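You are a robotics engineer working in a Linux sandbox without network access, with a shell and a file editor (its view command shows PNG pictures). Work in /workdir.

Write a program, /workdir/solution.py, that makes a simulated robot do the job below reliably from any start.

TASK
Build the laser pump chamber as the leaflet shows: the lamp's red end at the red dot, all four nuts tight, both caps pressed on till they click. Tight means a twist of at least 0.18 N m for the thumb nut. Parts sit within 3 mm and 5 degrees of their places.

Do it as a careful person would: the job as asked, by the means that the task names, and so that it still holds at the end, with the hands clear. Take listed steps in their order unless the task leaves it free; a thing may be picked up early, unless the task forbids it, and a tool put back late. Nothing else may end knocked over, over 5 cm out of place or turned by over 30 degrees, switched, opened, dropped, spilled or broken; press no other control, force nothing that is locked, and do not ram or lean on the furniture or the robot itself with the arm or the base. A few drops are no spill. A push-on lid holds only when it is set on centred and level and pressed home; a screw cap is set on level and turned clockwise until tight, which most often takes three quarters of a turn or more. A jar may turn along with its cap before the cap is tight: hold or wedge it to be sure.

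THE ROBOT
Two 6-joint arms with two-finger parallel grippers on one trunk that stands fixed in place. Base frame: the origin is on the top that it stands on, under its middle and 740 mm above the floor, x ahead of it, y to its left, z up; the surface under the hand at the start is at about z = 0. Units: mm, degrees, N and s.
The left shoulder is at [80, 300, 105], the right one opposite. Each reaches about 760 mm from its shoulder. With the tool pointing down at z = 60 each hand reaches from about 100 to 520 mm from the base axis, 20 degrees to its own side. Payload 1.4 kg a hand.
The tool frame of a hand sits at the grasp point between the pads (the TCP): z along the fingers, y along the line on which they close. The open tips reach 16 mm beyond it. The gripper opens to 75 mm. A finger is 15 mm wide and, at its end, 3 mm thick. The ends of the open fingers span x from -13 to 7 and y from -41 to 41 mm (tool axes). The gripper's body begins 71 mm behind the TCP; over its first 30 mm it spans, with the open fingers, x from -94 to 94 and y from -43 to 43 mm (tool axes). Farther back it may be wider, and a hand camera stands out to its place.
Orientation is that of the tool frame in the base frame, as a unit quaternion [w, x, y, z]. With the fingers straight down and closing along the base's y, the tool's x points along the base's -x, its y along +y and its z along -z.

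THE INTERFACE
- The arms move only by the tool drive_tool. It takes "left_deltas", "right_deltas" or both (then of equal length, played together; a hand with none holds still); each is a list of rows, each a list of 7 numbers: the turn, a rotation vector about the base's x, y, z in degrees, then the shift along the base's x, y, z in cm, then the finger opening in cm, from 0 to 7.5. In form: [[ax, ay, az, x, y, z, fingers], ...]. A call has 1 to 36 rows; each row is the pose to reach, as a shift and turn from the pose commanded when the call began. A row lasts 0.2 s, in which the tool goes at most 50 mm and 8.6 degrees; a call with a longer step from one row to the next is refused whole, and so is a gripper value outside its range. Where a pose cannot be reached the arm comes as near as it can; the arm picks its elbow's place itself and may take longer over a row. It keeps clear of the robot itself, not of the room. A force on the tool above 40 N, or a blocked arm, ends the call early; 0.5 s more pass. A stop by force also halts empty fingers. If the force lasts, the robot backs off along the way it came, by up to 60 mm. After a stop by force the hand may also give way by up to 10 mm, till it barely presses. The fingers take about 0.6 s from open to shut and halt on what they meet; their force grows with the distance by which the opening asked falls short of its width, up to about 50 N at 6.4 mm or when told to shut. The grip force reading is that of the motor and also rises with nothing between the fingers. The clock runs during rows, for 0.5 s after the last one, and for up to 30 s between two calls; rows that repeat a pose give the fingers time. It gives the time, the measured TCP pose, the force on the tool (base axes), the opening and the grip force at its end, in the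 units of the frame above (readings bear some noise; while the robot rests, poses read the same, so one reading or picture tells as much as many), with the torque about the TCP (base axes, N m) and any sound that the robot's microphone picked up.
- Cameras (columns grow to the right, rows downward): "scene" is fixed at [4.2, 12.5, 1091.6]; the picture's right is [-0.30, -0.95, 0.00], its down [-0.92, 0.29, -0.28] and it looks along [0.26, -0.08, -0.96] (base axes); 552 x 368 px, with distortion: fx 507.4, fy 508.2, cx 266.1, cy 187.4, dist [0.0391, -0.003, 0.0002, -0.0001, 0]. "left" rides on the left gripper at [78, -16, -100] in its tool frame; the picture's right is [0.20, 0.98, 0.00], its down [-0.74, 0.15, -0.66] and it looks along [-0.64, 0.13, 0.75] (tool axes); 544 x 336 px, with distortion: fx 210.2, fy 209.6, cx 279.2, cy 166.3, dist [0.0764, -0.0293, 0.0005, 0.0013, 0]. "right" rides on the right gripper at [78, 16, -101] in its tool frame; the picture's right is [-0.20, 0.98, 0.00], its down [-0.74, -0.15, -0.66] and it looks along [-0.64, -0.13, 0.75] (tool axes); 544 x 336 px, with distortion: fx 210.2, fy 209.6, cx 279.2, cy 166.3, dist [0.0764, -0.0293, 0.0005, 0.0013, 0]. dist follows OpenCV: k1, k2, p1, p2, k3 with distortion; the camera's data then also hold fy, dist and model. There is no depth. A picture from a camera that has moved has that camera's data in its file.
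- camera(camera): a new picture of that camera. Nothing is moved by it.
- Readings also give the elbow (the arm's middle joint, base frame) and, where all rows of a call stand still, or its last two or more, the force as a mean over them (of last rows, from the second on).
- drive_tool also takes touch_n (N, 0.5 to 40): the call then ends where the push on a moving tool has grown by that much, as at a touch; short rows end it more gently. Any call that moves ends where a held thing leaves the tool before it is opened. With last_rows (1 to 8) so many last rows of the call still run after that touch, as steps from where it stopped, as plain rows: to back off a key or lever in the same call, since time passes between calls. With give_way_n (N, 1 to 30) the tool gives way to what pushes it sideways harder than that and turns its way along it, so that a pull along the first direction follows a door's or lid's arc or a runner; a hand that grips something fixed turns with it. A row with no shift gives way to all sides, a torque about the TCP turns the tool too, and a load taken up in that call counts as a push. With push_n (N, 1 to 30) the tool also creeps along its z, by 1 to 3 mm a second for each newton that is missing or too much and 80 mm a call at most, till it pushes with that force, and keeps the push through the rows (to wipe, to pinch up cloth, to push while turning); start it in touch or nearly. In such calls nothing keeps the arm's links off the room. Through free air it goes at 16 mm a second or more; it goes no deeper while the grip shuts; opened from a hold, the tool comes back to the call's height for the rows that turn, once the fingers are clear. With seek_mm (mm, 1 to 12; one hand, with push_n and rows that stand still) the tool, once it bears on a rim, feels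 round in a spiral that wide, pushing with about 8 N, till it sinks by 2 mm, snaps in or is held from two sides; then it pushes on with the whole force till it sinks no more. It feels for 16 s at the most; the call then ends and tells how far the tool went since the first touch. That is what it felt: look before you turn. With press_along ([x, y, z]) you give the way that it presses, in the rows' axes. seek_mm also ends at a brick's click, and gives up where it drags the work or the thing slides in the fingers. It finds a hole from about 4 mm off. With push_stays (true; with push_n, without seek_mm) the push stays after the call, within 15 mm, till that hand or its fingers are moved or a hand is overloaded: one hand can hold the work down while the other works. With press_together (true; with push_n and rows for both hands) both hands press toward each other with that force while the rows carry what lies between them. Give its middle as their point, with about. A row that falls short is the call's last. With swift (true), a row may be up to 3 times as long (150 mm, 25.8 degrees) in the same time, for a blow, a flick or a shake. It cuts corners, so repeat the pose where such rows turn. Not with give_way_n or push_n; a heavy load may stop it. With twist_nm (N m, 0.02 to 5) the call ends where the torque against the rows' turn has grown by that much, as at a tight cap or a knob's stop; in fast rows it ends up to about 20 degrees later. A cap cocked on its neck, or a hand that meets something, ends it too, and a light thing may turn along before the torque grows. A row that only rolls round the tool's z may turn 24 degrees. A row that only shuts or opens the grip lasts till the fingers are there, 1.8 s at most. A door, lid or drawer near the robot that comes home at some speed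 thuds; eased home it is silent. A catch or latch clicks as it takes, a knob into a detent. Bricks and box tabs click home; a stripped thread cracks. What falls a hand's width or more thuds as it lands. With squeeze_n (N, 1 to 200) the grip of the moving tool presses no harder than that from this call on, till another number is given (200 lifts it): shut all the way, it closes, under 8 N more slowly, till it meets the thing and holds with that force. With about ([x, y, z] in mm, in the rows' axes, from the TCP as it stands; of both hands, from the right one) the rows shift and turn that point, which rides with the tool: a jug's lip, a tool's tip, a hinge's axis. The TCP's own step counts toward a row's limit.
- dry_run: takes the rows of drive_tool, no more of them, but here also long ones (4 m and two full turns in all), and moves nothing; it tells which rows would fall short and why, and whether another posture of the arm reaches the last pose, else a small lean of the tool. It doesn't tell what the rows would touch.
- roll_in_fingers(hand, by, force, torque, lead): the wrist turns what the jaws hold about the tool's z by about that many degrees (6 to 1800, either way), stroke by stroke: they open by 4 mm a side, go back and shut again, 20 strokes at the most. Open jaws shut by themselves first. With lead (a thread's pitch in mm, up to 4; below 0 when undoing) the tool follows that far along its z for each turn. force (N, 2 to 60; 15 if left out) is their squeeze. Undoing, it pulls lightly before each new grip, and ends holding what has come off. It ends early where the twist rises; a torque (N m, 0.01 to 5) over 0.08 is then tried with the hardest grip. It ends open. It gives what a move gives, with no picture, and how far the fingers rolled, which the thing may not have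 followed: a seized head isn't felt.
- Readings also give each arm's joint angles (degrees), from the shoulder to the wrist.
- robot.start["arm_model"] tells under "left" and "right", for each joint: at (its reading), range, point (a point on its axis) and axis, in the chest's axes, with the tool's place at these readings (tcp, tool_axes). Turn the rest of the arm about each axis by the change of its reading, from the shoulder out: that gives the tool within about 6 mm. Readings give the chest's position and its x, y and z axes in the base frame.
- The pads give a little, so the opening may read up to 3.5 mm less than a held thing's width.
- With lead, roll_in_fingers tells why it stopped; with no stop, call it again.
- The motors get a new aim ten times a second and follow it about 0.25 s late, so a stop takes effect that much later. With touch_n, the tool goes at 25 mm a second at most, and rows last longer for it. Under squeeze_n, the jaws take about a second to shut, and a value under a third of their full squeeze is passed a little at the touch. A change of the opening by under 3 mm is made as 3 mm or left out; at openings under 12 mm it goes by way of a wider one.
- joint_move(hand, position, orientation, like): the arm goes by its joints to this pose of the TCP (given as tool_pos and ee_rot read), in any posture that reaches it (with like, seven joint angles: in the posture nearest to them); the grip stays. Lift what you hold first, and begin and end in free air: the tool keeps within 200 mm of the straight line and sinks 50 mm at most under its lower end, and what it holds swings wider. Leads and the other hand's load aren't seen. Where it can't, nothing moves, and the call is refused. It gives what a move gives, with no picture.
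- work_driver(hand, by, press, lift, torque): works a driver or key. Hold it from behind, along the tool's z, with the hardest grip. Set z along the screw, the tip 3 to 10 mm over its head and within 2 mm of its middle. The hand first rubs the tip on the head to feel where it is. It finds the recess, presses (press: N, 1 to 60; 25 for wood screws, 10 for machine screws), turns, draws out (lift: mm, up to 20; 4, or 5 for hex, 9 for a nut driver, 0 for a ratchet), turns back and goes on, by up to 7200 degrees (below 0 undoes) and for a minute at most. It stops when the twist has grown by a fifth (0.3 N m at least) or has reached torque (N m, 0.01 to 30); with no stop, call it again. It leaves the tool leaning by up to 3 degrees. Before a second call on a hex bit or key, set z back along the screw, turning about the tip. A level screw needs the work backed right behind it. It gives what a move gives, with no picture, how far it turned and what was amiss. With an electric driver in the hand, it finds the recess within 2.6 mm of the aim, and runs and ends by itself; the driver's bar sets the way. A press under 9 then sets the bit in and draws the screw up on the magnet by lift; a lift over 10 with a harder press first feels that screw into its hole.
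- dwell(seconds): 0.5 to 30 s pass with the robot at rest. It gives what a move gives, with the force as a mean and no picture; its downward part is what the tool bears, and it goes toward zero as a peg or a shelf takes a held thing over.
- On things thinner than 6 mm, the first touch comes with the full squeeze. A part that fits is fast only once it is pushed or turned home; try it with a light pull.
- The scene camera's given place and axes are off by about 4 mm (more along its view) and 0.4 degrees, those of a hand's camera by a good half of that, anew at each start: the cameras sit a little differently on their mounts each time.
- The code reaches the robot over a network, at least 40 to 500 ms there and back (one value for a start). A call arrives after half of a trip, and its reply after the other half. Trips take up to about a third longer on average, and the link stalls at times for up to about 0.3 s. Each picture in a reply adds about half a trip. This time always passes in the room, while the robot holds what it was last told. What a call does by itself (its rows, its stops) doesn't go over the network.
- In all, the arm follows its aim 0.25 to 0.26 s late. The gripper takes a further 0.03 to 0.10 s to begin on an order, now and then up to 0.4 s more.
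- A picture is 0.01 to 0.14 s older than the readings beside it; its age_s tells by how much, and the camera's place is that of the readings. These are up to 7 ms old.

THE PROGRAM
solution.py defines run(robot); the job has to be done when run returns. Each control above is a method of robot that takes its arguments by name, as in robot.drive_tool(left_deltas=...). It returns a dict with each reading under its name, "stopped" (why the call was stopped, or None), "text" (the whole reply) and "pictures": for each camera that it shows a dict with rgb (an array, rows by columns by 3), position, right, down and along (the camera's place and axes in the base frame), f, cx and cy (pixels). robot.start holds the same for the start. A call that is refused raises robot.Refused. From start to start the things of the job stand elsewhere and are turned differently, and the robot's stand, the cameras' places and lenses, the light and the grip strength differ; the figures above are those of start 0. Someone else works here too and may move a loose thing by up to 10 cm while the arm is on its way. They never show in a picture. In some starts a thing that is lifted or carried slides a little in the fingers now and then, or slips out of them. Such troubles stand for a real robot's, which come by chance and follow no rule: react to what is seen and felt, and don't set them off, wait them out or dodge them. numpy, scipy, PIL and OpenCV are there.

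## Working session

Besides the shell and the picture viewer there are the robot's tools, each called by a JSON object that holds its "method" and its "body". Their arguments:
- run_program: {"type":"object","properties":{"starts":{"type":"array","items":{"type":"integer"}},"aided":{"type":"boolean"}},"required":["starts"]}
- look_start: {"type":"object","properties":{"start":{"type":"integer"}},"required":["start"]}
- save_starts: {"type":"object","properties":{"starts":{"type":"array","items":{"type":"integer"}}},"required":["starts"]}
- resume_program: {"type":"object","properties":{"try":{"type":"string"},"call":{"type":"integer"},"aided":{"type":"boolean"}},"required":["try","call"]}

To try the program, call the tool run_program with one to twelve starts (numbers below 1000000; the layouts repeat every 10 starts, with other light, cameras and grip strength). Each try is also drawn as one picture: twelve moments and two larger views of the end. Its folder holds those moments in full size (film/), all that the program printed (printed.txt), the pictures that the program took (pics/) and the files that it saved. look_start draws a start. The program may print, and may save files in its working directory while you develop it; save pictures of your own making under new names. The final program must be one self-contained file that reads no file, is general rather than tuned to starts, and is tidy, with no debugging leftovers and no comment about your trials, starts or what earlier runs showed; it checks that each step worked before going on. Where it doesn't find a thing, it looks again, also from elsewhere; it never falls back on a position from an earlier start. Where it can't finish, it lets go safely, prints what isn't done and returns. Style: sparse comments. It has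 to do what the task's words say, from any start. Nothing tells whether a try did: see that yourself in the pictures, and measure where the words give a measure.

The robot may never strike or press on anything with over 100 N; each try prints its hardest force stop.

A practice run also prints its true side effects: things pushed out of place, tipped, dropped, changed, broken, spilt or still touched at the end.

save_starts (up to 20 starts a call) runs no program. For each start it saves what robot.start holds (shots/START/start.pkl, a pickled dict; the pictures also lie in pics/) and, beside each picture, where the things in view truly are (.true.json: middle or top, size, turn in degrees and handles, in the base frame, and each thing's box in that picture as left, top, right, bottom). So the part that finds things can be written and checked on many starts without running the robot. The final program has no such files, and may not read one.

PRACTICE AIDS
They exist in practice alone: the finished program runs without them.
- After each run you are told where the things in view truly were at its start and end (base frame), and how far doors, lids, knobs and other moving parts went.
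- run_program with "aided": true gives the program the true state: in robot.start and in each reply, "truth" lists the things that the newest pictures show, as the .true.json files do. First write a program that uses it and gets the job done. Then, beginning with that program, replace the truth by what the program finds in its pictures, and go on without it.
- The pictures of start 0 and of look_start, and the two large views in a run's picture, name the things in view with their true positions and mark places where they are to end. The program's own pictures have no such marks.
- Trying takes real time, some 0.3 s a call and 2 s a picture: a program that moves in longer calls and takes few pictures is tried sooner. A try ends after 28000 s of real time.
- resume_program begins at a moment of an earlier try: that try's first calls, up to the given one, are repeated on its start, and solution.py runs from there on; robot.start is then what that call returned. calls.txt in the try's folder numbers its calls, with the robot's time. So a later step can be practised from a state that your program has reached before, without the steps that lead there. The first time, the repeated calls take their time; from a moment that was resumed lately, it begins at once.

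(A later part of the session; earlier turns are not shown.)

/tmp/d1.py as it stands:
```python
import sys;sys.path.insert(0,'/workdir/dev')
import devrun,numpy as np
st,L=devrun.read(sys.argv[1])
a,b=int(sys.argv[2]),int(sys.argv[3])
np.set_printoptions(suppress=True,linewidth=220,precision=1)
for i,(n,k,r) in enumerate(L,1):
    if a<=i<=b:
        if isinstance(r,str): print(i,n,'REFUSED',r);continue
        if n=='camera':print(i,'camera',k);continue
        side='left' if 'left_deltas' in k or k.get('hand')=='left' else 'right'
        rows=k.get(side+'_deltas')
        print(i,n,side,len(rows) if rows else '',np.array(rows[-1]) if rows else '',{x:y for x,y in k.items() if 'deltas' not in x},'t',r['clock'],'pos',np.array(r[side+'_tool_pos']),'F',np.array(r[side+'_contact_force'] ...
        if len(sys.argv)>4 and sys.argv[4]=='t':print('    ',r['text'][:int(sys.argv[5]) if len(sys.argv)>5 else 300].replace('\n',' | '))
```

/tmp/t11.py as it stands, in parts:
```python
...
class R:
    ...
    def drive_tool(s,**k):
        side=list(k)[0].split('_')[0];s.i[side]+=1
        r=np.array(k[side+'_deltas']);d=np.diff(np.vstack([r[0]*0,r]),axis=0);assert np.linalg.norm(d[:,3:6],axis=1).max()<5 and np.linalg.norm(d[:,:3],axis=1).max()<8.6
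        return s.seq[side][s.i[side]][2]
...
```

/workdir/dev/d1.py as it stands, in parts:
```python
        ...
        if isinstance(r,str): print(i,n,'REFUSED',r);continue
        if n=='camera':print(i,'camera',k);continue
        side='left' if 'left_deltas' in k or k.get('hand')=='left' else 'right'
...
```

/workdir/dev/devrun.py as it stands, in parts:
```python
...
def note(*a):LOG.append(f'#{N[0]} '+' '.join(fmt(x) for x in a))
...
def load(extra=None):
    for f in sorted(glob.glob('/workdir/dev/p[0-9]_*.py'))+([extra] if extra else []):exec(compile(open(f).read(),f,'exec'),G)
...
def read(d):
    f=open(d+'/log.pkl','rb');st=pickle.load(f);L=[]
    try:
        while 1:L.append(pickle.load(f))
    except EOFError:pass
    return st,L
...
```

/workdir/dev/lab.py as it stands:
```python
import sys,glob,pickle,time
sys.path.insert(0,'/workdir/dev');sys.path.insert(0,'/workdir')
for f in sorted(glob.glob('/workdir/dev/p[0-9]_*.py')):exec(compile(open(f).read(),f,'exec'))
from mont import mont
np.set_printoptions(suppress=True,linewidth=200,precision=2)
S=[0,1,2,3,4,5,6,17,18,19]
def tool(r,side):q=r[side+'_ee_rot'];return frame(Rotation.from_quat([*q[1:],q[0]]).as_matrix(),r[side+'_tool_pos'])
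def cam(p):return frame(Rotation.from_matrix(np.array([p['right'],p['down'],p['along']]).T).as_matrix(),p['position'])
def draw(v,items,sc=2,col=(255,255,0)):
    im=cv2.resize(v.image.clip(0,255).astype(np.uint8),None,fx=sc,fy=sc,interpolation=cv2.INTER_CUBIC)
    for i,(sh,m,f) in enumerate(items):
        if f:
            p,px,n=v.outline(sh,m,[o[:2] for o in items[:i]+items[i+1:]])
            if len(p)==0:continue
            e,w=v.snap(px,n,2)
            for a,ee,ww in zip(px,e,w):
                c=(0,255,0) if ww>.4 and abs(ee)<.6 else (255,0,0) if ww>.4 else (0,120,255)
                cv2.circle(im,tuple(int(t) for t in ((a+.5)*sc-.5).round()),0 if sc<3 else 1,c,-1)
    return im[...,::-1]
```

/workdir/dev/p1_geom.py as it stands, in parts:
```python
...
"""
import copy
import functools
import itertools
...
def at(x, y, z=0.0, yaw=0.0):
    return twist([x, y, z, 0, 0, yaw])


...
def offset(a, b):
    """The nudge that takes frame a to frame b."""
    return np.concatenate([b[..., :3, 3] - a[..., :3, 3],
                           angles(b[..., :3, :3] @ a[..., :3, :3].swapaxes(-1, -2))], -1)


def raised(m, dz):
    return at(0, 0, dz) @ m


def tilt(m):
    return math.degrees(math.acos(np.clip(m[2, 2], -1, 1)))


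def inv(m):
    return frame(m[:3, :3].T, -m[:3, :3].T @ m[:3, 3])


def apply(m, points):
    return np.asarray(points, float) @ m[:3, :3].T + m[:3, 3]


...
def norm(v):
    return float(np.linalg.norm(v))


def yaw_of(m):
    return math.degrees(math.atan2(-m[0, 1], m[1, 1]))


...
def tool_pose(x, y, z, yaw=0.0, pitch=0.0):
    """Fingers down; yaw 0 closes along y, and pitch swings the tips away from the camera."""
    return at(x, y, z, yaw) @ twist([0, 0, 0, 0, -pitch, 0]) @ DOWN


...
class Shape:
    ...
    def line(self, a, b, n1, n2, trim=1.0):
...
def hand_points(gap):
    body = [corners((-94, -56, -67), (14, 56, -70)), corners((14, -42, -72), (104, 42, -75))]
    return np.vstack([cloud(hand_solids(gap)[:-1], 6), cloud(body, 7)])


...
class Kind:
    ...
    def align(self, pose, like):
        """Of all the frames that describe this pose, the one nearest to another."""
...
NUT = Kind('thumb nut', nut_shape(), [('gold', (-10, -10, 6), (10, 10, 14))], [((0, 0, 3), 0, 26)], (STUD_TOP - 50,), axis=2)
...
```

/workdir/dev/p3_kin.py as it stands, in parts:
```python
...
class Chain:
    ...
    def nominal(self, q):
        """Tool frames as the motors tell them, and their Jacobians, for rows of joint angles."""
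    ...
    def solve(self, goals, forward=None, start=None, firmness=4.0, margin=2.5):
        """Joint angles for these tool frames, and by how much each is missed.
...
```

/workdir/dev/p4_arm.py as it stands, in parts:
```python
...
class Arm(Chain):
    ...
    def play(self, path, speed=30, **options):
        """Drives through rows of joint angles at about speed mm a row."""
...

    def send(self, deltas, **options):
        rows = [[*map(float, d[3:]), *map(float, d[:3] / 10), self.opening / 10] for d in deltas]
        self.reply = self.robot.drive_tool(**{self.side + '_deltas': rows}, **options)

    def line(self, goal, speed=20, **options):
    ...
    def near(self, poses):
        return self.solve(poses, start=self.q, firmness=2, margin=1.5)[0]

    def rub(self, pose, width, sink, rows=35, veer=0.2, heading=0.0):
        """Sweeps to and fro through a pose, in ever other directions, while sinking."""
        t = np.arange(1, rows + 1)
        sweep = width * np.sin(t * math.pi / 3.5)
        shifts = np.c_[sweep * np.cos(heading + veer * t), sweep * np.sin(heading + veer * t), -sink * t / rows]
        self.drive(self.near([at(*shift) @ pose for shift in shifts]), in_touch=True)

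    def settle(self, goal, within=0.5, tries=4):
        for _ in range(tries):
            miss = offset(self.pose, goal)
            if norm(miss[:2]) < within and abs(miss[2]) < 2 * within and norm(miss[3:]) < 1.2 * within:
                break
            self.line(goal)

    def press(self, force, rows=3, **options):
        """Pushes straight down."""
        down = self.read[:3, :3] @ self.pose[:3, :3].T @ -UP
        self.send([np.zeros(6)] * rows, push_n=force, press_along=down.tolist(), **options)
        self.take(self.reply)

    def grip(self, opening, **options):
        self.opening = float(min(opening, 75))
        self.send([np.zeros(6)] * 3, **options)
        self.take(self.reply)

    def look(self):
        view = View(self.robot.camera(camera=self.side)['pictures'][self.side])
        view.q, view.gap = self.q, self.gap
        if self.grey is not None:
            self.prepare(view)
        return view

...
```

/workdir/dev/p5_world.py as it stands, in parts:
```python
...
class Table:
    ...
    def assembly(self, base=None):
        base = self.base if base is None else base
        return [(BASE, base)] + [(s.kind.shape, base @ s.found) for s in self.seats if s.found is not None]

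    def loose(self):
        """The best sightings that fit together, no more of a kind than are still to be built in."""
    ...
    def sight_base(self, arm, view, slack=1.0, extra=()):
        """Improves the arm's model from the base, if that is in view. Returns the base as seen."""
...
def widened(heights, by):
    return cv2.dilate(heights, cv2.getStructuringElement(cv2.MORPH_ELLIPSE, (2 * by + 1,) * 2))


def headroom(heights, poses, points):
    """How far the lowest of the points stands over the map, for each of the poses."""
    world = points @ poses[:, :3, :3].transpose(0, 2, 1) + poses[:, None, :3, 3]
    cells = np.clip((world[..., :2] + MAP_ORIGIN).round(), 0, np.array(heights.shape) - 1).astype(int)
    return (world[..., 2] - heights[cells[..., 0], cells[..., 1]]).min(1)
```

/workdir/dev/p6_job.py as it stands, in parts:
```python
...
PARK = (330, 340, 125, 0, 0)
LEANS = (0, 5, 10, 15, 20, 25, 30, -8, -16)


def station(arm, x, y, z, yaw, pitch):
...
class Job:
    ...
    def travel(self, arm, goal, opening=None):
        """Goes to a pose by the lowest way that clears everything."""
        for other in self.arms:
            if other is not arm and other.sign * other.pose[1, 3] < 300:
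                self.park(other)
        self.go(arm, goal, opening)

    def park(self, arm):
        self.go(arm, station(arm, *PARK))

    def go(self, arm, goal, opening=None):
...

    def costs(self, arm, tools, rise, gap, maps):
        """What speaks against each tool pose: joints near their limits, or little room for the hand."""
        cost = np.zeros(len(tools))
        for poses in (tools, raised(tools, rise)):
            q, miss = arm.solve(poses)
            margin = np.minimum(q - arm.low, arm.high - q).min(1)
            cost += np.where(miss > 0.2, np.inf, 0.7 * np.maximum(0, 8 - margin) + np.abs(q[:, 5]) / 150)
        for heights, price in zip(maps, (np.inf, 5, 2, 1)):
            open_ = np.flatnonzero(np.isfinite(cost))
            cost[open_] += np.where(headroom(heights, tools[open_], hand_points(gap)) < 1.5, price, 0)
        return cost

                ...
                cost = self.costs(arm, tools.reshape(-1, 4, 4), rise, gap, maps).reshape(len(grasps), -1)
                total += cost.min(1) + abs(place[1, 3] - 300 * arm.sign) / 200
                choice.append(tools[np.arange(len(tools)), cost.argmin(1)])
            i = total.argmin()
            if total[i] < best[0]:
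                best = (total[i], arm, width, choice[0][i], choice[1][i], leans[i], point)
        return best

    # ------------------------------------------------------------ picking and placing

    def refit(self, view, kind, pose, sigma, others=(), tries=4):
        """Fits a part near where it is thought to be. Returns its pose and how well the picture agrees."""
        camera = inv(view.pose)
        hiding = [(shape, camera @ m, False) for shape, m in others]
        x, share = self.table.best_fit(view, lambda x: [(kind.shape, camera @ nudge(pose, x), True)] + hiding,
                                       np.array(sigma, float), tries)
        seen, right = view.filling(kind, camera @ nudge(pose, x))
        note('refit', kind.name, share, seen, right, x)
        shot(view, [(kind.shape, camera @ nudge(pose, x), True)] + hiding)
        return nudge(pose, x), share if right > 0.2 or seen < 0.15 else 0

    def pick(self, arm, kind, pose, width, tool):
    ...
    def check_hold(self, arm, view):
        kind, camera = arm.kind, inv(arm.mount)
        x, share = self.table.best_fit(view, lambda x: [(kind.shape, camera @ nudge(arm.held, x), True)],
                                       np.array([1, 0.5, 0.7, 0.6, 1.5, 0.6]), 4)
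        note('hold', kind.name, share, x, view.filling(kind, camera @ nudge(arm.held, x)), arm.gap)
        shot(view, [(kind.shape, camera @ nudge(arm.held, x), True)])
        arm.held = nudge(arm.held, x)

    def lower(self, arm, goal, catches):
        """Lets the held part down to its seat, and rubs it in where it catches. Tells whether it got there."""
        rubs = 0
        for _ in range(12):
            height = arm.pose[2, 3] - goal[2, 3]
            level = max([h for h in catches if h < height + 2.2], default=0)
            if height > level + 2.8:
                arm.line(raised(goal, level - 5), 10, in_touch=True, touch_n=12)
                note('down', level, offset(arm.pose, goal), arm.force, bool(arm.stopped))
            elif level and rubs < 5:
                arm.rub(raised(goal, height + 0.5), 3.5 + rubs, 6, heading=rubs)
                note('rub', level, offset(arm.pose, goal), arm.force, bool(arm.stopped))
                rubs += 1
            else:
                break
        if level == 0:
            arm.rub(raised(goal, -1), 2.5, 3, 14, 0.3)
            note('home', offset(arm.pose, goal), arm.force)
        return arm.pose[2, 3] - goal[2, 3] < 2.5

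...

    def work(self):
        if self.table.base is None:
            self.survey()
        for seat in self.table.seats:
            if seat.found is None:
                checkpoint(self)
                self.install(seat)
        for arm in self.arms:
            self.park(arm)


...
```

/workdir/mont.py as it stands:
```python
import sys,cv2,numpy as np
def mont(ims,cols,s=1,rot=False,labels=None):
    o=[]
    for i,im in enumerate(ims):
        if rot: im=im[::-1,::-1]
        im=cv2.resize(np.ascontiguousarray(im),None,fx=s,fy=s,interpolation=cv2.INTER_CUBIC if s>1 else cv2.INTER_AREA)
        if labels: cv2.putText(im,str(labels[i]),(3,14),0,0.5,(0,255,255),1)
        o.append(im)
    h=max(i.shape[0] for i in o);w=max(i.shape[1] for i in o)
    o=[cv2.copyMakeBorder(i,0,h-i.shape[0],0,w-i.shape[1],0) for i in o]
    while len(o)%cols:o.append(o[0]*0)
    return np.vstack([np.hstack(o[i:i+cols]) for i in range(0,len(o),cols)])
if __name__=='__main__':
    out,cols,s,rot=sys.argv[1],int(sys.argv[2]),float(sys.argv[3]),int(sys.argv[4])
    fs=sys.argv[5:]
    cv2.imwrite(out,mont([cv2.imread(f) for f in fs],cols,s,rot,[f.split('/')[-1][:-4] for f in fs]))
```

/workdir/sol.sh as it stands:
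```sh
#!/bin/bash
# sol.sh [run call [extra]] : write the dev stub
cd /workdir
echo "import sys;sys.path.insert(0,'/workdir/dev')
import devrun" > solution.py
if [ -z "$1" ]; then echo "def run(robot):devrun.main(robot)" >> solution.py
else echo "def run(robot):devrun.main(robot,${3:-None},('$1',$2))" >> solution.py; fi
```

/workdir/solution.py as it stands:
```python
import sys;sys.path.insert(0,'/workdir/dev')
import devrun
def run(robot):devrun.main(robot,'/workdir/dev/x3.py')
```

{"method": "run_program", "body": {"starts": [0], "aided": true}}

```text
start 0: the program ran to its end; ended at 84 s after 261 calls; force stops 0; side effects: none; picture: runs/012_start0/film.png
truly, at the start (base frame, mm): tube saddle middle [202.0, -166.0, 12.0], turned -84.0 degrees; tube clamp middle [298.0, -282.0, 9.0], turned -78.0 degrees; tube saddle middle [279.0, -215.0, 12.0], turned -84.0 degrees; tube clamp middle [265.0, -351.0, 9.0], turned -87.0 degrees; flat reflector middle [442.0, 209.0, 7.0], turned -14.0 degrees; arched reflector middle [441.0, 345.0, 15.0], turned -6.0 degrees; laser rod middle [331.0, 272.0, 20.0], turned -111.0 degrees; arc lamp middle [286.0, 289.0, 20.0], turned -111.0 degrees; chamber cover middle [449.0, -284.0, 13.0], turned -91.0 degrees; thumb nut middle [451.0, 44.0, 8.0], turned -65.0 degrees; thumb nut middle [485.0, -23.0, 8.0], turned -90.0 degrees; thumb nut middle [365.0, -160.0, 8.0], turned -78.0 degrees; thumb nut middle [422.0, -155.0, 8.0], turned -119.0 degrees; blue port cap middle [448.0, 90.0, 11.0], turned -98.0 degrees; orange port cap middle [443.0, 134.0, 11.0], turned -112.0 degrees; tube rest middle [309.0, 281.0, 10.0], turned -111.0 degrees
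truly, at the end (base frame, mm): tube saddle middle [202.0, -166.0, 12.0], turned -84.0 degrees; tube clamp middle [298.0, -282.0, 9.0], turned -78.0 degrees; tube saddle middle [279.0, -215.0, 12.0], turned -84.0 degrees; tube clamp middle [265.0, -351.0, 9.0], turned -87.0 degrees; flat reflector middle [442.0, 209.0, 7.0], turned -14.0 degrees; arched reflector middle [441.0, 345.0, 15.0], turned -6.0 degrees; laser rod middle [331.0, 272.0, 20.0], turned -111.0 degrees; arc lamp middle [286.0, 289.0, 20.0], turned -111.0 degrees; chamber cover middle [449.0, -284.0, 13.0], turned -91.0 degrees; thumb nut middle [451.0, 44.0, 8.0], turned -65.0 degrees; thumb nut middle [485.0, -23.0, 8.0], turned -90.0 degrees; thumb nut middle [365.0, -160.0, 8.0], turned -78.0 degrees; thumb nut middle [422.0, -155.0, 8.0], turned -119.0 degrees; blue port cap middle [448.0, 90.0, 11.0], turned -98.0 degrees; orange port cap middle [443.0, 134.0, 11.0], turned -112.0 degrees; tube rest middle [309.0, 281.0, 10.0], turned -111.0 degrees
```

```bash
cd /workdir; python3 - <<'E'
import pickle,glob,numpy as np,collections,re
np.set_printoptions(suppress=True,precision=0,linewidth=200)
o=pickle.load(open(glob.glob('runs/012*/dry.pkl')[0],'rb'))
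print(o[0][3])
c=collections.Counter(re.sub(r'-?[\d.]+','#',t[2])[:260] for t in o)
for k,v in c.most_common(6):print(v,k)
bad=[t for t in o if 'row' in t[2] and 'short' in t[2] and 'meet' in t[2]]
for t in sorted(o,key=lambda t:t[1][1])[:62]:print(np.array(t[0]),t[1],'X' if 'meet' in t[2] else '')
print('others');
for t in sorted(o,key=lambda t:t[1][1])[62:]:
    if 'meet' in t[2]:print(np.array(t[0]),t[1],t[2][:150])
E
```

```text
['stopped', 'text', 'every row is in reach', 'truth', 'pictures']
236 every row is in reach
11 right hand would fall short: row # (row #: the arm would meet the robot's body; short by # mm and # degrees; no clear posture reaches the last pose from here; it does with the tool turned by [#, #, #] degrees about the base axes)
6 right hand would fall short: row #, # (row #: the arm would meet the robot's body; short by # mm and # degrees; no clear posture reaches the last pose from here; it does with the tool turned by [#, #, #] degrees about the base axes)
3 right hand would fall short: row #, # (row #: the arm would meet the robot's body; short by # mm and # degrees; no clear posture reaches the last pose from here)
2 right hand would fall short: row #, #, # (row #: the arm would meet the robot's body; short by # mm and # degrees; no clear posture reaches the last pose from here; it does with the tool turned by [#, #, #] degrees about the base axes)
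1 right hand would fall short: row # (row #: the arm would meet the robot's body; short by # mm and # degrees; no clear posture reaches the last pose from here)
[ 174. -348.   58.  -38.   30.] [-14. -57. 152.  58. 102.  21.] X
[ 154. -369.   40.   11.   30.] [-57. -48. 153.  63.  62. -65.] X
[ 211. -346.   32.   -9.   30.] [-20. -47. 156.  41.  85.  -9.] X
[ 172. -258.   25.   45.   20.] [ 17. -45. 155.  53.  81. -26.] X
[ 156. -361.   67.   24.   30.] [-55. -44. 145.  72.  61. -77.] X
[ 151. -241.   70.   88.   20.] [ 26. -44. 143.  71.  73. -60.] X
[ 169. -291.   51.  133.  -16.] [ 57. -42. 153.  73. 106. -76.] X
[ 165. -329.   59.  104.    0.] [  8. -42. 146.  76.  90. -96.] X
[ 156. -363.   39. -156.    0.] [-55. -40. 151.  70.  90. 100.] X
[ 167. -293.   42.   74.   10.] [ 11. -38. 148.  66.  81. -63.] X
[ 188. -324.   62.  114.    0.] [   8.  -37.  144.   73.   90. -106.] X
[ 171. -269.   76.  -90.    0.] [ -7. -37. 141.  76.  90.  84.] X
[ 189. -333.   72.  -75.   20.] [ -8. -36. 141.  67. 108.  65.] 
[ 207. -294.   70.   59.   30.] [-15. -36. 142.  65.  61. -72.] 
[ 247. -293.   27.  -15.   30.] [  7. -36. 154.  34. 101.  19.] 
[ 167. -352.   89.   77.   10.] [-19. -35. 136.  80.  80. -96.] 
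[ 213. -257.   90.   68.   30.] [  1. -35. 137.  65.  63. -64.] 
[ 152. -309.   85.   99.  -16.] [ 45. -34. 142.  82. 103. -53.] X
[ 186. -231.   50.  155.    0.] [  45.  -34.  146.   68.   90. -110.] X
[ 151. -291.   38.   62.    0.] [ 23. -33. 148.  65.  90. -39.] X
[ 153. -318.   72. -115.  -16.] [-61. -33. 145.  78.  77.  53.] X
[ 204. -390.   71.  -54.   20.] [-30. -32. 140.  54.  98.  23.] 
[ 183. -247.   66.   29.   10.] [ 24. -31. 140.  61.  89.  -5.] X
[ 187. -340.   54.    8.   10.] [-15. -30. 142.  59.  86. -22.] X
[ 196. -321.   87.  -47.   10.] [-12. -30. 135.  67.  96.  34.] 
[ 150. -176.   80.  122.   20.] [ 48. -30. 136.  68.  71. -72.] 
[ 200. -306.   53. -102.   10.] [ -8. -29. 142.  68. 100.  94.] 
[ 152. -193.   35.  155.    0.] [ 68. -29. 147.  62.  90. -88.] X
[ 220. -266.   61.  139.    0.] [  27.  -29.  141.   68.   90. -112.] 
[ 196. -350.   42. -127.    0.] [-38. -29. 145.  63.  90.  90.] 
[ 157. -381.   76.   36.    0.] [-22. -29. 137.  71.  90. -58.] 
[ 207. -195.   44.  -97.   -8.] [ 16. -28. 146.  58.  82. 113.] 
[ 228. -238.   45.   -5.   20.] [ 23. -28. 144.  46.  99.  27.] 
[ 211. -199.   60.   63.   20.] [ 31. -28. 140.  50.  80. -30.] 
[ 253. -246.   33.  -22.   30.] [ 25. -27. 148.  38. 112.  43.] 
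[ 260. -230.   48.   55.   30.] [ 11. -26. 143.  40.  70. -40.] 
[ 201. -325.   77.   84.   -8.] [ 16. -25. 137.  71.  98. -68.] 
[ 167. -404.   64.   44.    0.] [-28. -25. 138.  67.  90. -71.] 
[ 203. -371.   88.    5.   10.] [-24. -25. 132.  64.  85. -29.] 
[ 170. -335.   21.   33.    0.] [ -4. -24. 148.  57.  90. -37.] X
[ 176. -273.   57.  -22.    0.] [  4. -24. 140.  65.  90.  26.] 
[ 256. -312.   89.  -39.   20.] [ -1. -24. 131.  56. 102.  36.] 
[ 170. -408.   41. -140.    0.] [-61. -24. 143.  61.  90.  79.] 
[187. -92.  88.  72.  30.] [ 56. -24. 134.  40.  82. -14.] 
[ 232. -344.   19.   35.   20.] [-18. -24. 147.  44.  74. -51.] 
[ 245. -277.   67.  -58.   30.] [ 21. -23. 137.  60. 119.  77.] 
[ 249. -298.   54.  -61.   30.] [ 14. -23. 140.  55. 119.  72.] 
[ 166. -350.   48.  -12.    0.] [-22. -23. 141.  62.  90.  -9.] X
[ 208. -417.   86.   86.    0.] [ -26.  -23.  132.   71.   90. -112.] 
[ 183. -404.   23. -147.    0.] [-56. -23. 147.  56.  90.  90.] 
[ 256. -245.   49.   26.   20.] [ 15. -23. 140.  43.  86. -10.] 
[ 207. -230.   49.  104.   30.] [  9. -22. 140.  65.  60. -96.] 
[ 230. -184.   51.   29.   20.] [ 35. -22. 139.  43.  92.   5.] 
[ 181. -164.   46.  -72.    0.] [ 35. -22. 141.  61.  90. 107.] 
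[ 223. -244.   85.  -91.  -16.] [-11. -22. 136.  69.  74.  79.] 
[ 228. -251.   52.  126.   -8.] [ 39. -22. 141.  61.  98. -87.] 
[ 154. -386.   44. -138.  -16.] [-79. -22. 146.  65.  76.  58.] X
[ 239. -397.   58.  -63.   20.] [-26. -21. 137.  48. 102.  36.] 
[ 206. -305.   50.  -69.    0.] [-16. -21. 139.  62.  90.  53.] 
[ 204. -346.   74.   70.   -8.] [  6. -21. 136.  69.  97. -64.] 
[ 191. -311.   57.  -34.    0.] [-12. -21. 137.  64.  90.  22.] 
[ 156. -413.   35.   20.    0.] [-35. -20. 142.  58.  90. -55.] 
others
[ 199. -317.   31.  -11.    0.] [ -8. -16. 140.  56.  90.   3.] right hand would fall short: row 6 (row 6: the arm would meet the robot's body; short by 18.0 mm and 1.0 degrees; no clear posture reaches the last po
[ 153. -370.   25.  -50.   -8.] [-42. -12. 141.  59.  89.   8.] right hand would fall short: row 6 (row 6: the arm would meet the robot's body; short by 12.0 mm and 3.0 degrees; no clear posture reaches the last po
```

```bash
cd /workdir; cat > /tmp/r2.py <<'E'
exec(open('/workdir/dev/lab.py').read())
o=pickle.load(open(glob.glob('runs/012*/dry.pkl')[0],'rb'))
X=np.array(['meet' in t[2] for t in o]);Ts=[tool_pose(*t[0]) for t in o]
res=[]
for x in (-44,0,20,40,60,80,100):
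  for z in (-60,-80,-100,-130,-160):
    for x2 in (-44,-70,-94):
      for z2 in (-80,-130,-180):
        d=np.array([np.linalg.norm(apply(m,[(x,0,z),(x2,0,z2)])[:,:2]-[80,-300],axis=1).min() for m in Ts])
        res.append(((d[~X]<d[X].max()).sum(),d[X].max(),x,z,x2,z2))
for r in sorted(res)[:6]:print(r)
d=np.array([np.linalg.norm(apply(m,hand_points(50))[:,:2]-[80,-300],axis=1).min() for m in Ts]);print(np.sort(d[X]).round(),np.sort(d[~X])[:40].round())
E
OMP_NUM_THREADS=1 python3 /tmp/r2.py
```

```text
(np.int64(18), np.float64(128.602895776867), 0, -60, -44, -80)
(np.int64(19), np.float64(128.602895776867), 0, -80, -44, -80)
(np.int64(19), np.float64(128.602895776867), 0, -60, -94, -180)
(np.int64(19), np.float64(128.602895776867), 0, -60, -94, -130)
(np.int64(19), np.float64(128.602895776867), 0, -60, -94, -80)
(np.int64(19), np.float64(128.602895776867), 0, -60, -70, -180)
[ 0.  2.  2.  3.  8.  9. 12. 14. 15. 16. 17. 18. 20. 26. 27. 28. 31. 32. 33. 35. 37. 51. 58. 71.] [ 4. 11. 15. 17. 19. 23. 29. 33. 39. 39. 40. 41. 45. 46. 51. 55. 55. 59. 59. 60. 62. 63. 63. 63. 64. 64. 64. 65. 66. 66. 67. 67. 67. 68. 69. 70. 70. 72. 72. 74.]
```

```bash
cd /workdir
python3 - <<'E'
import pickle,glob
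o=pickle.load(open(glob.glob('/workdir/runs/012*/dry.pkl')[0],'rb'))
print([t[3] for t in o if 'meet' in t[2]][0])
s=open('/workdir/dev/p6_job.py').read()
a=s.index("    def costs(self");b=s.index("    # ------------------------------------------------------------ picking")
s=s[:a]+'''    def maps(self, without=None):
        heights = self.table.heights(without)
        return [widened(heights, by) for by in (1, 2, 4, 7)]

    def costs(self, arm, tools, rise, gap, maps):
        """What speaks against each tool pose: joints near their limits, or little room for the hand."""
        body = (tools @ [-22, 0, -70, 1])[:, :2]
        cost = np.maximum(0, 135 - np.linalg.norm(body - arm.points[0, :2], axis=1)) / 6
        for poses in (tools, raised(tools, rise)):
            q, miss = arm.solve(poses)
            margin = np.minimum(q - arm.low, arm.high - q).min(1)
            cost += np.where(miss > 0.2, np.inf, 0.7 * np.maximum(0, 8 - margin) + np.abs(q[:, 5]) / 150)
        for heights, price in zip(maps, (np.inf, 5, 2, 1)):
            open_ = np.flatnonzero(np.isfinite(cost))
            cost[open_] += np.where(headroom(heights, tools[open_], hand_points(gap)) < 1.5, price, 0)
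        return cost

    def plans(self, kind, pose, goal):
        """The ways to take a part from pose to goal."""
        maps = self.maps((kind, pose))
        for arm, (index, (point, yaw, width)) in itertools.product(self.arms, enumerate(kind.grips)):
            leans = [(lean, flip) for lean in LEANS for flip in ((0, 180) if len(kind.spins) == 1 or point[0] else (0,))]
            grasps = np.array([at(*point) @ tool_pose(0, 0, 5.5 * abs(math.sin(math.radians(lean))), yaw + flip, lean)
                               @ at(0, 0, -16) for lean, flip in leans])
            total = np.array([0.15 * abs(lean) + 0.3 * index for lean, _ in leans])
            choice = []
            for place, rise, gap in ((pose, 30, width + 16), (goal, kind.entry + 7, width + 9)):
                tools = place @ np.array(kind.spins) @ grasps[:, None]
                cost = self.costs(arm, tools.reshape(-1, 4, 4), rise, gap, maps).reshape(len(grasps), -1)
                if kind is NUT and place is goal:
                    cost = np.max([np.roll(cost, i, 1) for i in range(6)], 0)
                total += cost.min(1) + abs(place[1, 3] - 300 * arm.sign) / 200
                choice.append(tools[np.arange(len(tools)), cost.argmin(1)])
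            for i in np.flatnonzero(np.isfinite(total)):
                yield Plan(total[i], arm, kind, pose, width, choice[0][i], choice[1][i])

    def choose(self, plans):
        for plan in sorted(plans, key=lambda p: p.cost)[:30]:
            if plan.arm.reaches([raised(plan.take, 38), plan.take, raised(plan.take, 38)]):
                note('plan', plan.kind.name, plan.cost, plan.arm.side, 180 - tilt(plan.take), (inv(plan.pose) @ plan.take)[:3, 3], yaw_of(plan.take), yaw_of(plan.put))
                return plan
        return None

'''+s[b:]
s=s.replace("LEANS = (0, 5, 10, 15, 20, 25, 30, -8, -16)\n","LEANS = (0, 5, 10, 15, 20, 25, 30, -8, -16)\nPlan = collections.namedtuple('Plan', 'cost arm kind pose width take put')\n")
a=s.index("    def lower(self");b=s.index("    def work(self")
s=s[:a]+'''    def lower(self, arm, goal, catches, depth=0.0):
        """Lets the held part down till it is depth over its seat, and rubs it in where it catches."""
        def height():
            return arm.pose[2, 3] - goal[2, 3]
        rubs = 0
        for level in (*catches, depth):
            if height() > level - 2.5:
                arm.line(raised(goal, level - 5), 10, in_touch=True, touch_n=12)
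                note('down', level, offset(arm.pose, goal), arm.force, bool(arm.stopped))
            while height() > max(level - 3.5, depth + 2.2):
                if rubs == 6:
                    return False
                arm.rub(raised(goal, height() + 1.5), 4 + rubs / 2, 7, heading=rubs)
                note('rub', level, offset(arm.pose, goal), arm.force, bool(arm.stopped))
                rubs += 1
        arm.rub(raised(goal, depth - 1), 2.5, 3, 14, 0.3)
        note('home', offset(arm.pose, goal), arm.force)
        return True

    def tighten(self, arm, goal):
        """Runs a nut down, stroke by stroke, till it is tight."""
        nut, grasp = goal @ arm.held, inv(arm.held)
        tools = np.array([nut @ at(0, 0, 2, a) @ grasp for a in range(150, -151, -10)])
        blocked = np.flatnonzero(np.isinf(self.costs(arm, tools, 3, 35, self.maps())))
        first, last = max(blocked[blocked < 15], default=-1) + 1, min(blocked[blocked > 15], default=31)
        first = max(first, last - 16)
        note('range', first, last)
        arm.play(arm.near(raised(tools[15:last], 1)), in_touch=True, twist_nm=0.25)
        for i in range(30):
            note('stroke', offset(arm.pose, goal), arm.force, arm.reply[arm.side + '_moment'], arm.gap, arm.stopped)
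            if i % 4 == 0:
                arm.look()
            if arm.stopped:
                break
            arm.grip(35)
            arm.play(arm.near(tools[first:last])[::-1])
            arm.grip(0, squeeze_n=15)
            arm.play(arm.near(tools[first:last]), in_touch=True, twist_nm=0.25)

    def place(self, arm, seat, tool):
        table, kind = self.table, seat.kind
        local = kind.align(seat.local, inv(table.base) @ tool @ arm.held)
        base = table.base
        self.travel(arm, raised(base @ local @ inv(arm.held), kind.entry + 10))
        view = arm.look()
        self.check_hold(arm, view)
        seen = table.sight_base(arm, view)
        base = base if seen is None else seen
        goal = base @ local @ inv(arm.held)
        arm.settle(raised(goal, kind.entry + 3.5), 0.7, 3)
        note('hover', offset(arm.pose, goal))
        if kind is NUT:
            self.lower(arm, goal, kind.catches, 4.5)
            arm.look()
            self.tighten(arm, goal)
        elif kind.axis == 2:
            self.lower(arm, goal, kind.catches, 6)
            arm.look()
            arm.press(25, 10)
            note('press', offset(arm.pose, goal), arm.force, arm.stopped, arm.text[-300:])
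            arm.look()
        else:
            self.lower(arm, goal, kind.catches)
        pose = arm.pose @ arm.held
        arm.line(arm.pose, in_touch=True)
        arm.grip(arm.gap + 9, squeeze_n=200)
        arm.kind = None
        note('open', offset(arm.pose, goal), arm.stopped, arm.force)
        arm.line(raised(arm.pose, kind.entry + 16))
        arm.grip(75)
        view = arm.look()
        seen = table.sight_base(arm, view, extra=[(kind.shape, pose)])
        base = base if seen is None else seen
        found, share = self.refit(view, kind, base @ local, [1.5, 1.5, 2, 1, 1, 1], table.assembly(base))
        seat.found = inv(base) @ found
        note('placed', seat.name, share, offset(local, seat.found))

    def install(self, seat):
        table = self.table
        for _ in range(3):
            try:
                plan = self.choose([plan for kind, pose in table.loose() if kind is seat.kind
                                    for plan in self.plans(kind, pose, table.base @ seat.local)])
                self.pick(plan.arm, seat.kind, plan.pose, plan.width, plan.take)
                self.place(plan.arm, seat, plan.put)
                return
            except Retry as trouble:
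                print(f'{seat.name}: {trouble}')

'''+s[b:]
open('/workdir/dev/p6_job.py','w').write(s)
s=open('/workdir/dev/p1_geom.py').read().replace("import copy\n","import collections\nimport copy\n");open('/workdir/dev/p1_geom.py','w').write(s)
s=open('/workdir/dev/p4_arm.py').read()
s=s.replace("""    def send(self, deltas, **options):
        rows = [[*map(float, d[3:]), *map(float, d[:3] / 10), self.opening / 10] for d in deltas]
        self.reply = self.robot.drive_tool(**{self.side + '_deltas': rows}, **options)
""","""    def rows(self, deltas):
        return {self.side + '_deltas': [[*map(float, d[3:]), *map(float, d[:3] / 10), self.opening / 10] for d in deltas]}

    def send(self, deltas, **options):
        self.reply = self.robot.drive_tool(**self.rows(deltas), **options)

    def reaches(self, poses):
        \"\"\"Whether the arm gets through these poses without meeting the robot itself.\"\"\"
        stops = self.solve(poses, firmness=1)[0]
        path = np.vstack([np.linspace(self.q, stops[0], 8)[1:], stops[1:]])
        return 'meet' not in self.robot.dry_run(**self.rows(offset(self.read, self.nominal(path)[0])))['text']
""")
open('/workdir/dev/p4_arm.py','w').write(s)
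E
./sol.sh
```

```text
['stopped', 'text', 'right hand would fall short', 'truth', 'pictures']
```

{"method": "run_program", "body": {"starts": [18,0,2], "aided": true}}

```text
start 18: the program ran to its end; ended at 135 s after 80 calls; force stops 0; side effects: none; picture: runs/013_start18/film.png
truly, at the start (base frame, mm): tube saddle middle [206.0, -105.0, 12.0], turned -109.0 degrees; tube clamp middle [349.0, -267.0, 9.0], turned -113.0 degrees; tube saddle middle [235.0, -182.0, 12.0], turned -101.0 degrees; tube clamp middle [335.0, -345.0, 9.0], turned -122.0 degrees; flat reflector middle [449.0, 198.0, 7.0], turned 28.0 degrees; arched reflector middle [461.0, 327.0, 15.0], turned 5.0 degrees; laser rod middle [339.0, 270.0, 20.0], turned -104.0 degrees; arc lamp middle [292.0, 281.0, 20.0], turned -104.0 degrees; chamber cover middle [471.0, -267.0, 13.0], turned -90.0 degrees; thumb nut middle [496.0, 6.0, 8.0], turned -105.0 degrees; thumb nut middle [437.0, -11.0, 8.0], turned -92.0 degrees; thumb nut middle [468.0, -58.0, 8.0], turned -82.0 degrees; thumb nut middle [353.0, -170.0, 8.0], turned -58.0 degrees; blue port cap middle [434.0, 41.0, 11.0], turned -105.0 degrees; orange port cap middle [442.0, 112.0, 11.0], turned -99.0 degrees; tube rest middle [316.0, 275.0, 10.0], turned -104.0 degrees
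truly, at the end (base frame, mm): tube saddle middle [206.0, -105.0, 12.0], turned -109.0 degrees; tube clamp middle [349.0, -267.0, 9.0], turned -113.0 degrees; tube saddle middle [332.0, -54.0, 32.0], turned -90.0 degrees; tube clamp middle [335.0, -345.0, 9.0], turned -122.0 degrees; flat reflector middle [449.0, 198.0, 7.0], turned 28.0 degrees; arched reflector middle [461.0, 327.0, 15.0], turned 5.0 degrees; laser rod middle [339.0, 270.0, 20.0], turned -104.0 degrees; arc lamp middle [292.0, 281.0, 20.0], turned -104.0 degrees; chamber cover middle [471.0, -267.0, 13.0], turned -90.0 degrees; thumb nut middle [496.0, 6.0, 8.0], turned -105.0 degrees; thumb nut middle [437.0, -11.0, 8.0], turned -92.0 degrees; thumb nut middle [468.0, -58.0, 8.0], turned -82.0 degrees; thumb nut middle [353.0, -170.0, 8.0], turned -58.0 degrees; blue port cap middle [434.0, 41.0, 11.0], turned -105.0 degrees; orange port cap middle [442.0, 112.0, 11.0], turned -99.0 degrees; tube rest middle [316.0, 275.0, 10.0], turned -104.0 degrees
left saddle: the saddle is not between the fingers
  File "/workdir/dev/devrun.py", line 78, in main
    try:go(Rec(robot),state)
        ~~^^^^^^^^^^^^^^^^^^
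  File "/workdir/dev/devrun.py", line 43, in go
    else:G['run'](robot)
         ~~~~~~~~^^^^^^^
  File "/workdir/dev/p6_job.py", line 294, in run
    Job(robot).work()
    ~~~~~~~~~~~~~~~^^
  File "/workdir/dev/p6_job.py", line 288, in work
    self.install(seat)
    ~~~~~~~~~~~~^^^^^^
  File "/workdir/dev/p6_job.py", line 276, in install
    self.pick(plan.arm, seat.kind, plan.pose, plan.width, plan.take)
              ^^^^^^^^
AttributeError: 'NoneType' object has no attribute 'arm'

start 0: the program ran to its end; ended at 122 s after 67 calls; force stops 0; side effects: none; picture: runs/013_start0/film.png
truly, at the start (base frame, mm): tube saddle middle [202.0, -166.0, 12.0], turned -84.0 degrees; tube clamp middle [298.0, -282.0, 9.0], turned -78.0 degrees; tube saddle middle [279.0, -215.0, 12.0], turned -84.0 degrees; tube clamp middle [265.0, -351.0, 9.0], turned -87.0 degrees; flat reflector middle [442.0, 209.0, 7.0], turned -14.0 degrees; arched reflector middle [441.0, 345.0, 15.0], turned -6.0 degrees; laser rod middle [331.0, 272.0, 20.0], turned -111.0 degrees; arc lamp middle [286.0, 289.0, 20.0], turned -111.0 degrees; chamber cover middle [449.0, -284.0, 13.0], turned -91.0 degrees; thumb nut middle [451.0, 44.0, 8.0], turned -65.0 degrees; thumb nut middle [485.0, -23.0, 8.0], turned -90.0 degrees; thumb nut middle [365.0, -160.0, 8.0], turned -78.0 degrees; thumb nut middle [422.0, -155.0, 8.0], turned -119.0 degrees; blue port cap middle [448.0, 90.0, 11.0], turned -98.0 degrees; orange port cap middle [443.0, 134.0, 11.0], turned -112.0 degrees; tube rest middle [309.0, 281.0, 10.0], turned -111.0 degrees
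truly, at the end (base frame, mm): tube saddle middle [202.0, -166.0, 12.0], turned -84.0 degrees; tube clamp middle [298.0, -282.0, 9.0], turned -78.0 degrees; tube saddle middle [333.0, -54.0, 32.0], turned -90.0 degrees; tube clamp middle [265.0, -351.0, 9.0], turned -87.0 degrees; flat reflector middle [442.0, 209.0, 7.0], turned -14.0 degrees; arched reflector middle [441.0, 345.0, 15.0], turned -6.0 degrees; laser rod middle [331.0, 272.0, 20.0], turned -111.0 degrees; arc lamp middle [286.0, 289.0, 20.0], turned -111.0 degrees; chamber cover middle [449.0, -284.0, 13.0], turned -91.0 degrees; thumb nut middle [451.0, 44.0, 8.0], turned -65.0 degrees; thumb nut middle [485.0, -23.0, 8.0], turned -90.0 degrees; thumb nut middle [365.0, -160.0, 8.0], turned -78.0 degrees; thumb nut middle [422.0, -155.0, 8.0], turned -119.0 degrees; blue port cap middle [448.0, 90.0, 11.0], turned -98.0 degrees; orange port cap middle [443.0, 134.0, 11.0], turned -112.0 degrees; tube rest middle [309.0, 281.0, 10.0], turned -111.0 degrees
left saddle: the saddle is not between the fingers
  File "/workdir/dev/devrun.py", line 78, in main
    try:go(Rec(robot),state)
        ~~^^^^^^^^^^^^^^^^^^
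  File "/workdir/dev/devrun.py", line 43, in go
    else:G['run'](robot)
         ~~~~~~~~^^^^^^^
  File "/workdir/dev/p6_job.py", line 294, in run
    Job(robot).work()
    ~~~~~~~~~~~~~~~^^
  File "/workdir/dev/p6_job.py", line 288, in work
    self.install(seat)
    ~~~~~~~~~~~~^^^^^^
  File "/workdir/dev/p6_job.py", line 276, in install
    self.pick(plan.arm, seat.kind, plan.pose, plan.width, plan.take)
              ^^^^^^^^
AttributeError: 'NoneType' object has no attribute 'arm'

start 2: the program ran to its end; ended at 105 s after 71 calls; force stops 0; side effects: none; picture: runs/013_start2/film.png
truly, at the start (base frame, mm): tube saddle middle [297.0, -221.0, 12.0], turned -92.0 degrees; tube clamp middle [425.0, -228.0, 9.0], turned -107.0 degrees; tube saddle middle [264.0, -285.0, 12.0], turned -90.0 degrees; tube clamp middle [344.0, -345.0, 9.0], turned -82.0 degrees; flat reflector middle [454.0, 124.0, 7.0], turned -1.0 degrees; arched reflector middle [348.0, 282.0, 15.0], turned 7.0 degrees; laser rod middle [227.0, 99.0, 20.0], turned -97.0 degrees; arc lamp middle [179.0, 105.0, 20.0], turned -97.0 degrees; chamber cover middle [464.0, -337.0, 13.0], turned -87.0 degrees; thumb nut middle [452.0, 15.0, 8.0], turned -70.0 degrees; thumb nut middle [462.0, -47.0, 8.0], turned -96.0 degrees; thumb nut middle [452.0, -108.0, 8.0], turned -124.0 degrees; thumb nut middle [495.0, -159.0, 8.0], turned -70.0 degrees; blue port cap middle [351.0, 141.0, 11.0], turned -69.0 degrees; orange port cap middle [499.0, 59.0, 11.0], turned -110.0 degrees; push knob middle [383.0, 500.0, 9.0], turned -90.0 degrees
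truly, at the end (base frame, mm): tube saddle middle [301.0, -230.0, 9.0], turned -80.0 degrees; tube clamp middle [425.0, -228.0, 9.0], turned -107.0 degrees; tube saddle middle [333.0, -104.0, 32.0], turned -90.0 degrees; tube clamp middle [344.0, -345.0, 9.0], turned -82.0 degrees; flat reflector middle [454.0, 124.0, 7.0], turned -1.0 degrees; arched reflector middle [348.0, 282.0, 15.0], turned 7.0 degrees; laser rod middle [227.0, 99.0, 20.0], turned -97.0 degrees; arc lamp middle [179.0, 105.0, 20.0], turned -97.0 degrees; chamber cover middle [464.0, -337.0, 13.0], turned -87.0 degrees; thumb nut middle [452.0, 15.0, 8.0], turned -70.0 degrees; thumb nut middle [462.0, -47.0, 8.0], turned -96.0 degrees; thumb nut middle [452.0, -108.0, 8.0], turned -124.0 degrees; thumb nut middle [495.0, -159.0, 8.0], turned -70.0 degrees; orange port cap middle [499.0, 59.0, 11.0], turned -110.0 degrees; push knob middle [383.0, 500.0, 9.0], turned -90.0 degrees; push knob middle [433.0, 500.0, 9.0], turned -90.0 degrees
left saddle: the right arm was held up on its way
  File "/workdir/dev/devrun.py", line 78, in main
    try:go(Rec(robot),state)
        ~~^^^^^^^^^^^^^^^^^^
  File "/workdir/dev/devrun.py", line 43, in go
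    else:G['run'](robot)
         ~~~~~~~~^^^^^^^
  File "/workdir/dev/p6_job.py", line 294, in run
    Job(robot).work()
    ~~~~~~~~~~~~~~~^^
  File "/workdir/dev/p6_job.py", line 288, in work
    self.install(seat)
    ~~~~~~~~~~~~^^^^^^
  File "/workdir/dev/p6_job.py", line 276, in install
    self.pick(plan.arm, seat.kind, plan.pose, plan.width, plan.take)
              ^^^^^^^^
AttributeError: 'NoneType' object has no attribute 'arm'
```

```bash
cd /workdir; for s in 18 0 2; do grep -v -e '^  ' runs/013_start$s/notes.txt | awk '/placed/,/PRINT/' | cut -c1-130; done; python3 dev/d1.py runs/013_start2 60 71 | cut -c1-330
```

```text
#63 placed right saddle 0.92 [-0.4 -0.2 -0.7 0.4 -0.2 0.2]
#63 CHECKPOINT
#75 plan saddle 6.27 right 10.05 [22.8 -0.0 23.7] -20.35 -1.07
#76 arrived [-0.1 -2.1 -1.9 -0.1 -0.1 0.0] [0.9 1.2 0.7]
#77 base 0.90 [0.5 0.7 3.0 0.5 -0.5 0.1]
#77 refit saddle 0.93 1.00 0.69 [0.0 -0.2 -0.6 -0.0 -0.0 -0.0]
#79 down [-0.1 -1.0 -0.6 -0.3 0.3 -0.1] None [0.2 -0.1 1.1]
#80 refit saddle 0.86 0.99 0.11 [0.0 0.0 0.4 0.0 -0.1 -0.2]
#80 PRINT left saddle: the saddle is not between the fingers
#60 placed right saddle 0.91 [0.3 -0.1 -0.5 -0.3 -0.2 -0.1]
#60 CHECKPOINT
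#62 plan saddle 5.51 right 10.02 [-22.8 0.0 23.7] 4.79 -1.39
#63 arrived [0.7 0.3 -0.3 -0.0 -0.5 0.3] [1.8 1.6 1.0]
#64 refit saddle 0.89 1.00 0.65 [-1.5 2.1 0.3 0.1 0.0 -0.2]
#66 down [-0.3 -0.3 -0.7 0.2 -0.1 -0.1] None [-0.8 -0.7 0.3]
#67 refit saddle 0.85 1.00 0.19 [0.3 0.0 -0.3 0.1 -0.2 0.0]
#67 PRINT left saddle: the saddle is not between the fingers
#61 placed right saddle 0.91 [0.5 -0.2 -0.3 -0.0 -0.2 -0.4]
#61 CHECKPOINT
#62 plan saddle 3.60 right 4.95 [1.4 0.0 23.4] -2.52 -0.34
#63 arrived [-0.4 -1.7 -2.9 -0.2 0.1 -0.1] [4.0 0.1 0.4]
#64 base 0.84 [0.1 -0.2 -0.4 -0.1 -0.1 0.0]
#64 refit saddle 0.90 1.00 0.71 [2.1 0.6 0.0 0.1 -0.1 0.2]
#66 down [0.0 0.6 -0.5 0.0 -0.0 -0.1] None [0.2 0.5 1.3]
#67 refit saddle 0.88 1.00 0.27 [0.5 -0.4 0.6 0.0 -0.1 -0.3]
#67 settled [0.5 0.2 0.1 0.1 -0.2 -0.4] None [0.2 0.5 1.3]
#68 gripped 17.60 43.60 None [-0.6 0.6 0.4]
#70 hold saddle 0.92 [0.0 0.1 -0.0 -0.2 0.0 0.1] (0.61 0.44) 17.60
#71 arrived [4.3 164.3 29.4 -0.2 0.2 0.9] [0.7 -0.4 0.0]
#71 PRINT left saddle: the right arm was held up on its way
60 drive_tool right 3 [0.  0.  0.  0.  0.  0.  7.5] {} t 94.5 pos [ 332.6 -102.6  117.5] F [-0.4 -0.3 -0.6] M [0.02, -0.04, 0.01] gap 74.6 q   
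61 camera {'camera': 'right'}Traceback (most recent call last):
  File "/workdir/dev/d1.py", line 14, in <module>
    print(i,n,side,len(rows) if rows else '',np.array(rows[-1]) if rows else '',{x:y for x,y in k.items() if 'deltas' not in x},'t',r['clock'],'pos',np.array(r[side+'_tool_pos']),'F',np.array(r[side+'_contact_force']),'M',r[side+'_moment'],'gap',r[side+'_finger_gap'],'q',np.array(r[side+'_joint angles']) if len(sys.argv)>4 else '',(r['stopped'] or '')[:110],{x:y for x,y in r.items() if not x.startswith(('left','right','chest')) and x not in ('stopped','text','clock','truth','pictures')} or '')
                                                                                                                                    ~^^^^^^^^^
KeyError: 'clock'
```

```bash
cd /workdir; sed -i "s/        if n=='camera':/        if n=='dry_run':print(i,'dry',r['text'][:150]);continue\n        if n=='camera':/" dev/d1.py; python3 dev/d1.py runs/013_start2 71 71 | cut -c1-400; python3 dev/d1.py runs/013_start18 64 68; python3 -c "
import sys;sys.path.insert(0,'dev');import devrun
st,L=devrun.read('runs/013_start2');print(L[-1][2]['text'][-420:]);print(len(L[-1][1]['right_deltas']))"; python3 mont.py v/a.png 3 0.7 0 $(ls runs/013_start2/film/* | tail -3); ls runs/013_start2/film
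```

```text
71 drive_tool right 12 [-0.4  0.2  1.5  3.6 22.6  6.6  0. ] {} t 105.2 pos [ 326.8 -158.9   81.9] F [ 0.7 -0.4  0. ] M [0.01, 0.02, 0.01] gap 0.6 q  stopped in row 4 (right hand): the held thing left the tool; the commanded pose is now the measured one {'stopped in row 4 (right hand)': 'the held thing left the tool; the commanded pose is now the measured one'}
64 dry left hand would fall short: row 4, 5, 6, 7, 8, 9 (row 4: the arm would meet the other arm; short by 4.0 mm and 0.0 degrees; another posture of the arm
65 dry left hand would fall short: row 4, 5, 6, 7, 8, 9 (row 4: the arm would meet the other arm; short by 13.0 mm and 1.0 degrees; another posture of the ar
66 dry left hand would fall short: row 4, 5, 6, 7, 8, 9 (row 4: the arm would meet the other arm; short by 13.0 mm and 1.0 degrees; another posture of the ar
67 dry left hand would fall short: row 4, 5, 6, 7, 8, 9 (row 4: the arm would meet the other arm; short by 12.0 mm and 1.0 degrees; another posture of the ar
68 dry left hand would fall short: row 4, 5, 6, 7, 8, 9 (row 4: the arm would meet the other arm; short by 4.0 mm and 0.0 degrees; another posture of the arm
.02, 0.01]
right_finger_gap: 0.6
right_grip_force: 0.0
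right_joint angles: [24.1, 11.3, 0.0, 101.5, 62.7, 90.3, 28.3]
right_elbow: [125.0, -270.8, 364.1]
right joints allow a turn about the tool's z of: [90.0, -150.0]
chest position: [-0.1, 0.1, 104.9]
chest axes: [[1.0, 0.0, 0.0], [0.0, 1.0, 0.0], [0.0, 0.0, 1.0]]
stopped in row 4 (right hand): the held thing left the tool; the commanded pose is now the measured one
12
00_0s.png
01_5s.png
02_21s.png
03_27s.png
04_33s.png
05_47s.png
06_60s.png
07_71s.png
08_83s.png
09_89s.png
10_100s.png
11_105s.png
```

View /workdir/v/a.png

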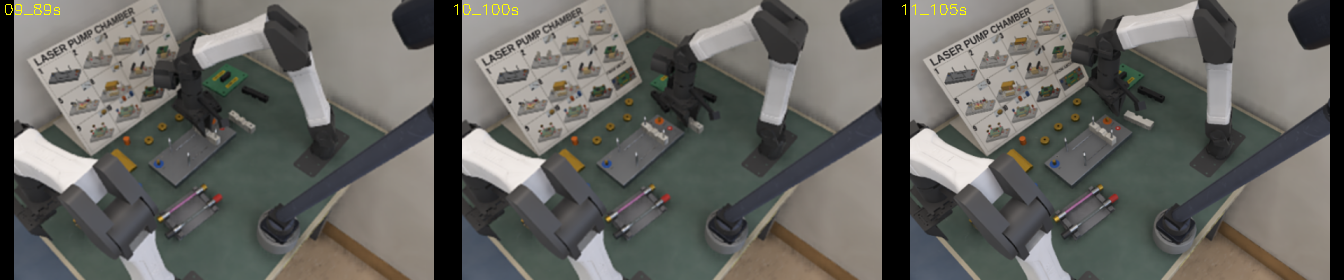

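```bash
cd /workdir
python3 - <<'E'
s=open('/workdir/dev/p6_job.py').read()
s=s.replace("""        for other in self.arms:
            if other is not arm and other.sign * other.pose[1, 3] < 300:
                self.park(other)
        self.go(arm, goal, opening)
""","""        self.make_way(arm)
        self.go(arm, goal, opening)

    def make_way(self, arm):
        for other in self.arms:
            if other is not arm and other.sign * other.pose[1, 3] < 300:
                self.park(other)
""")
s=s.replace("            if plan.arm.reaches(","            self.make_way(plan.arm)\n            if plan.arm.reaches(")
s=s.replace("share if right > 0.2 or seen < 0.15 else 0","share if right > 0.2 or seen < 0.15 or share > 0.6 else 0")
open('/workdir/dev/p6_job.py','w').write(s)
E
```

```text
(no output)
```

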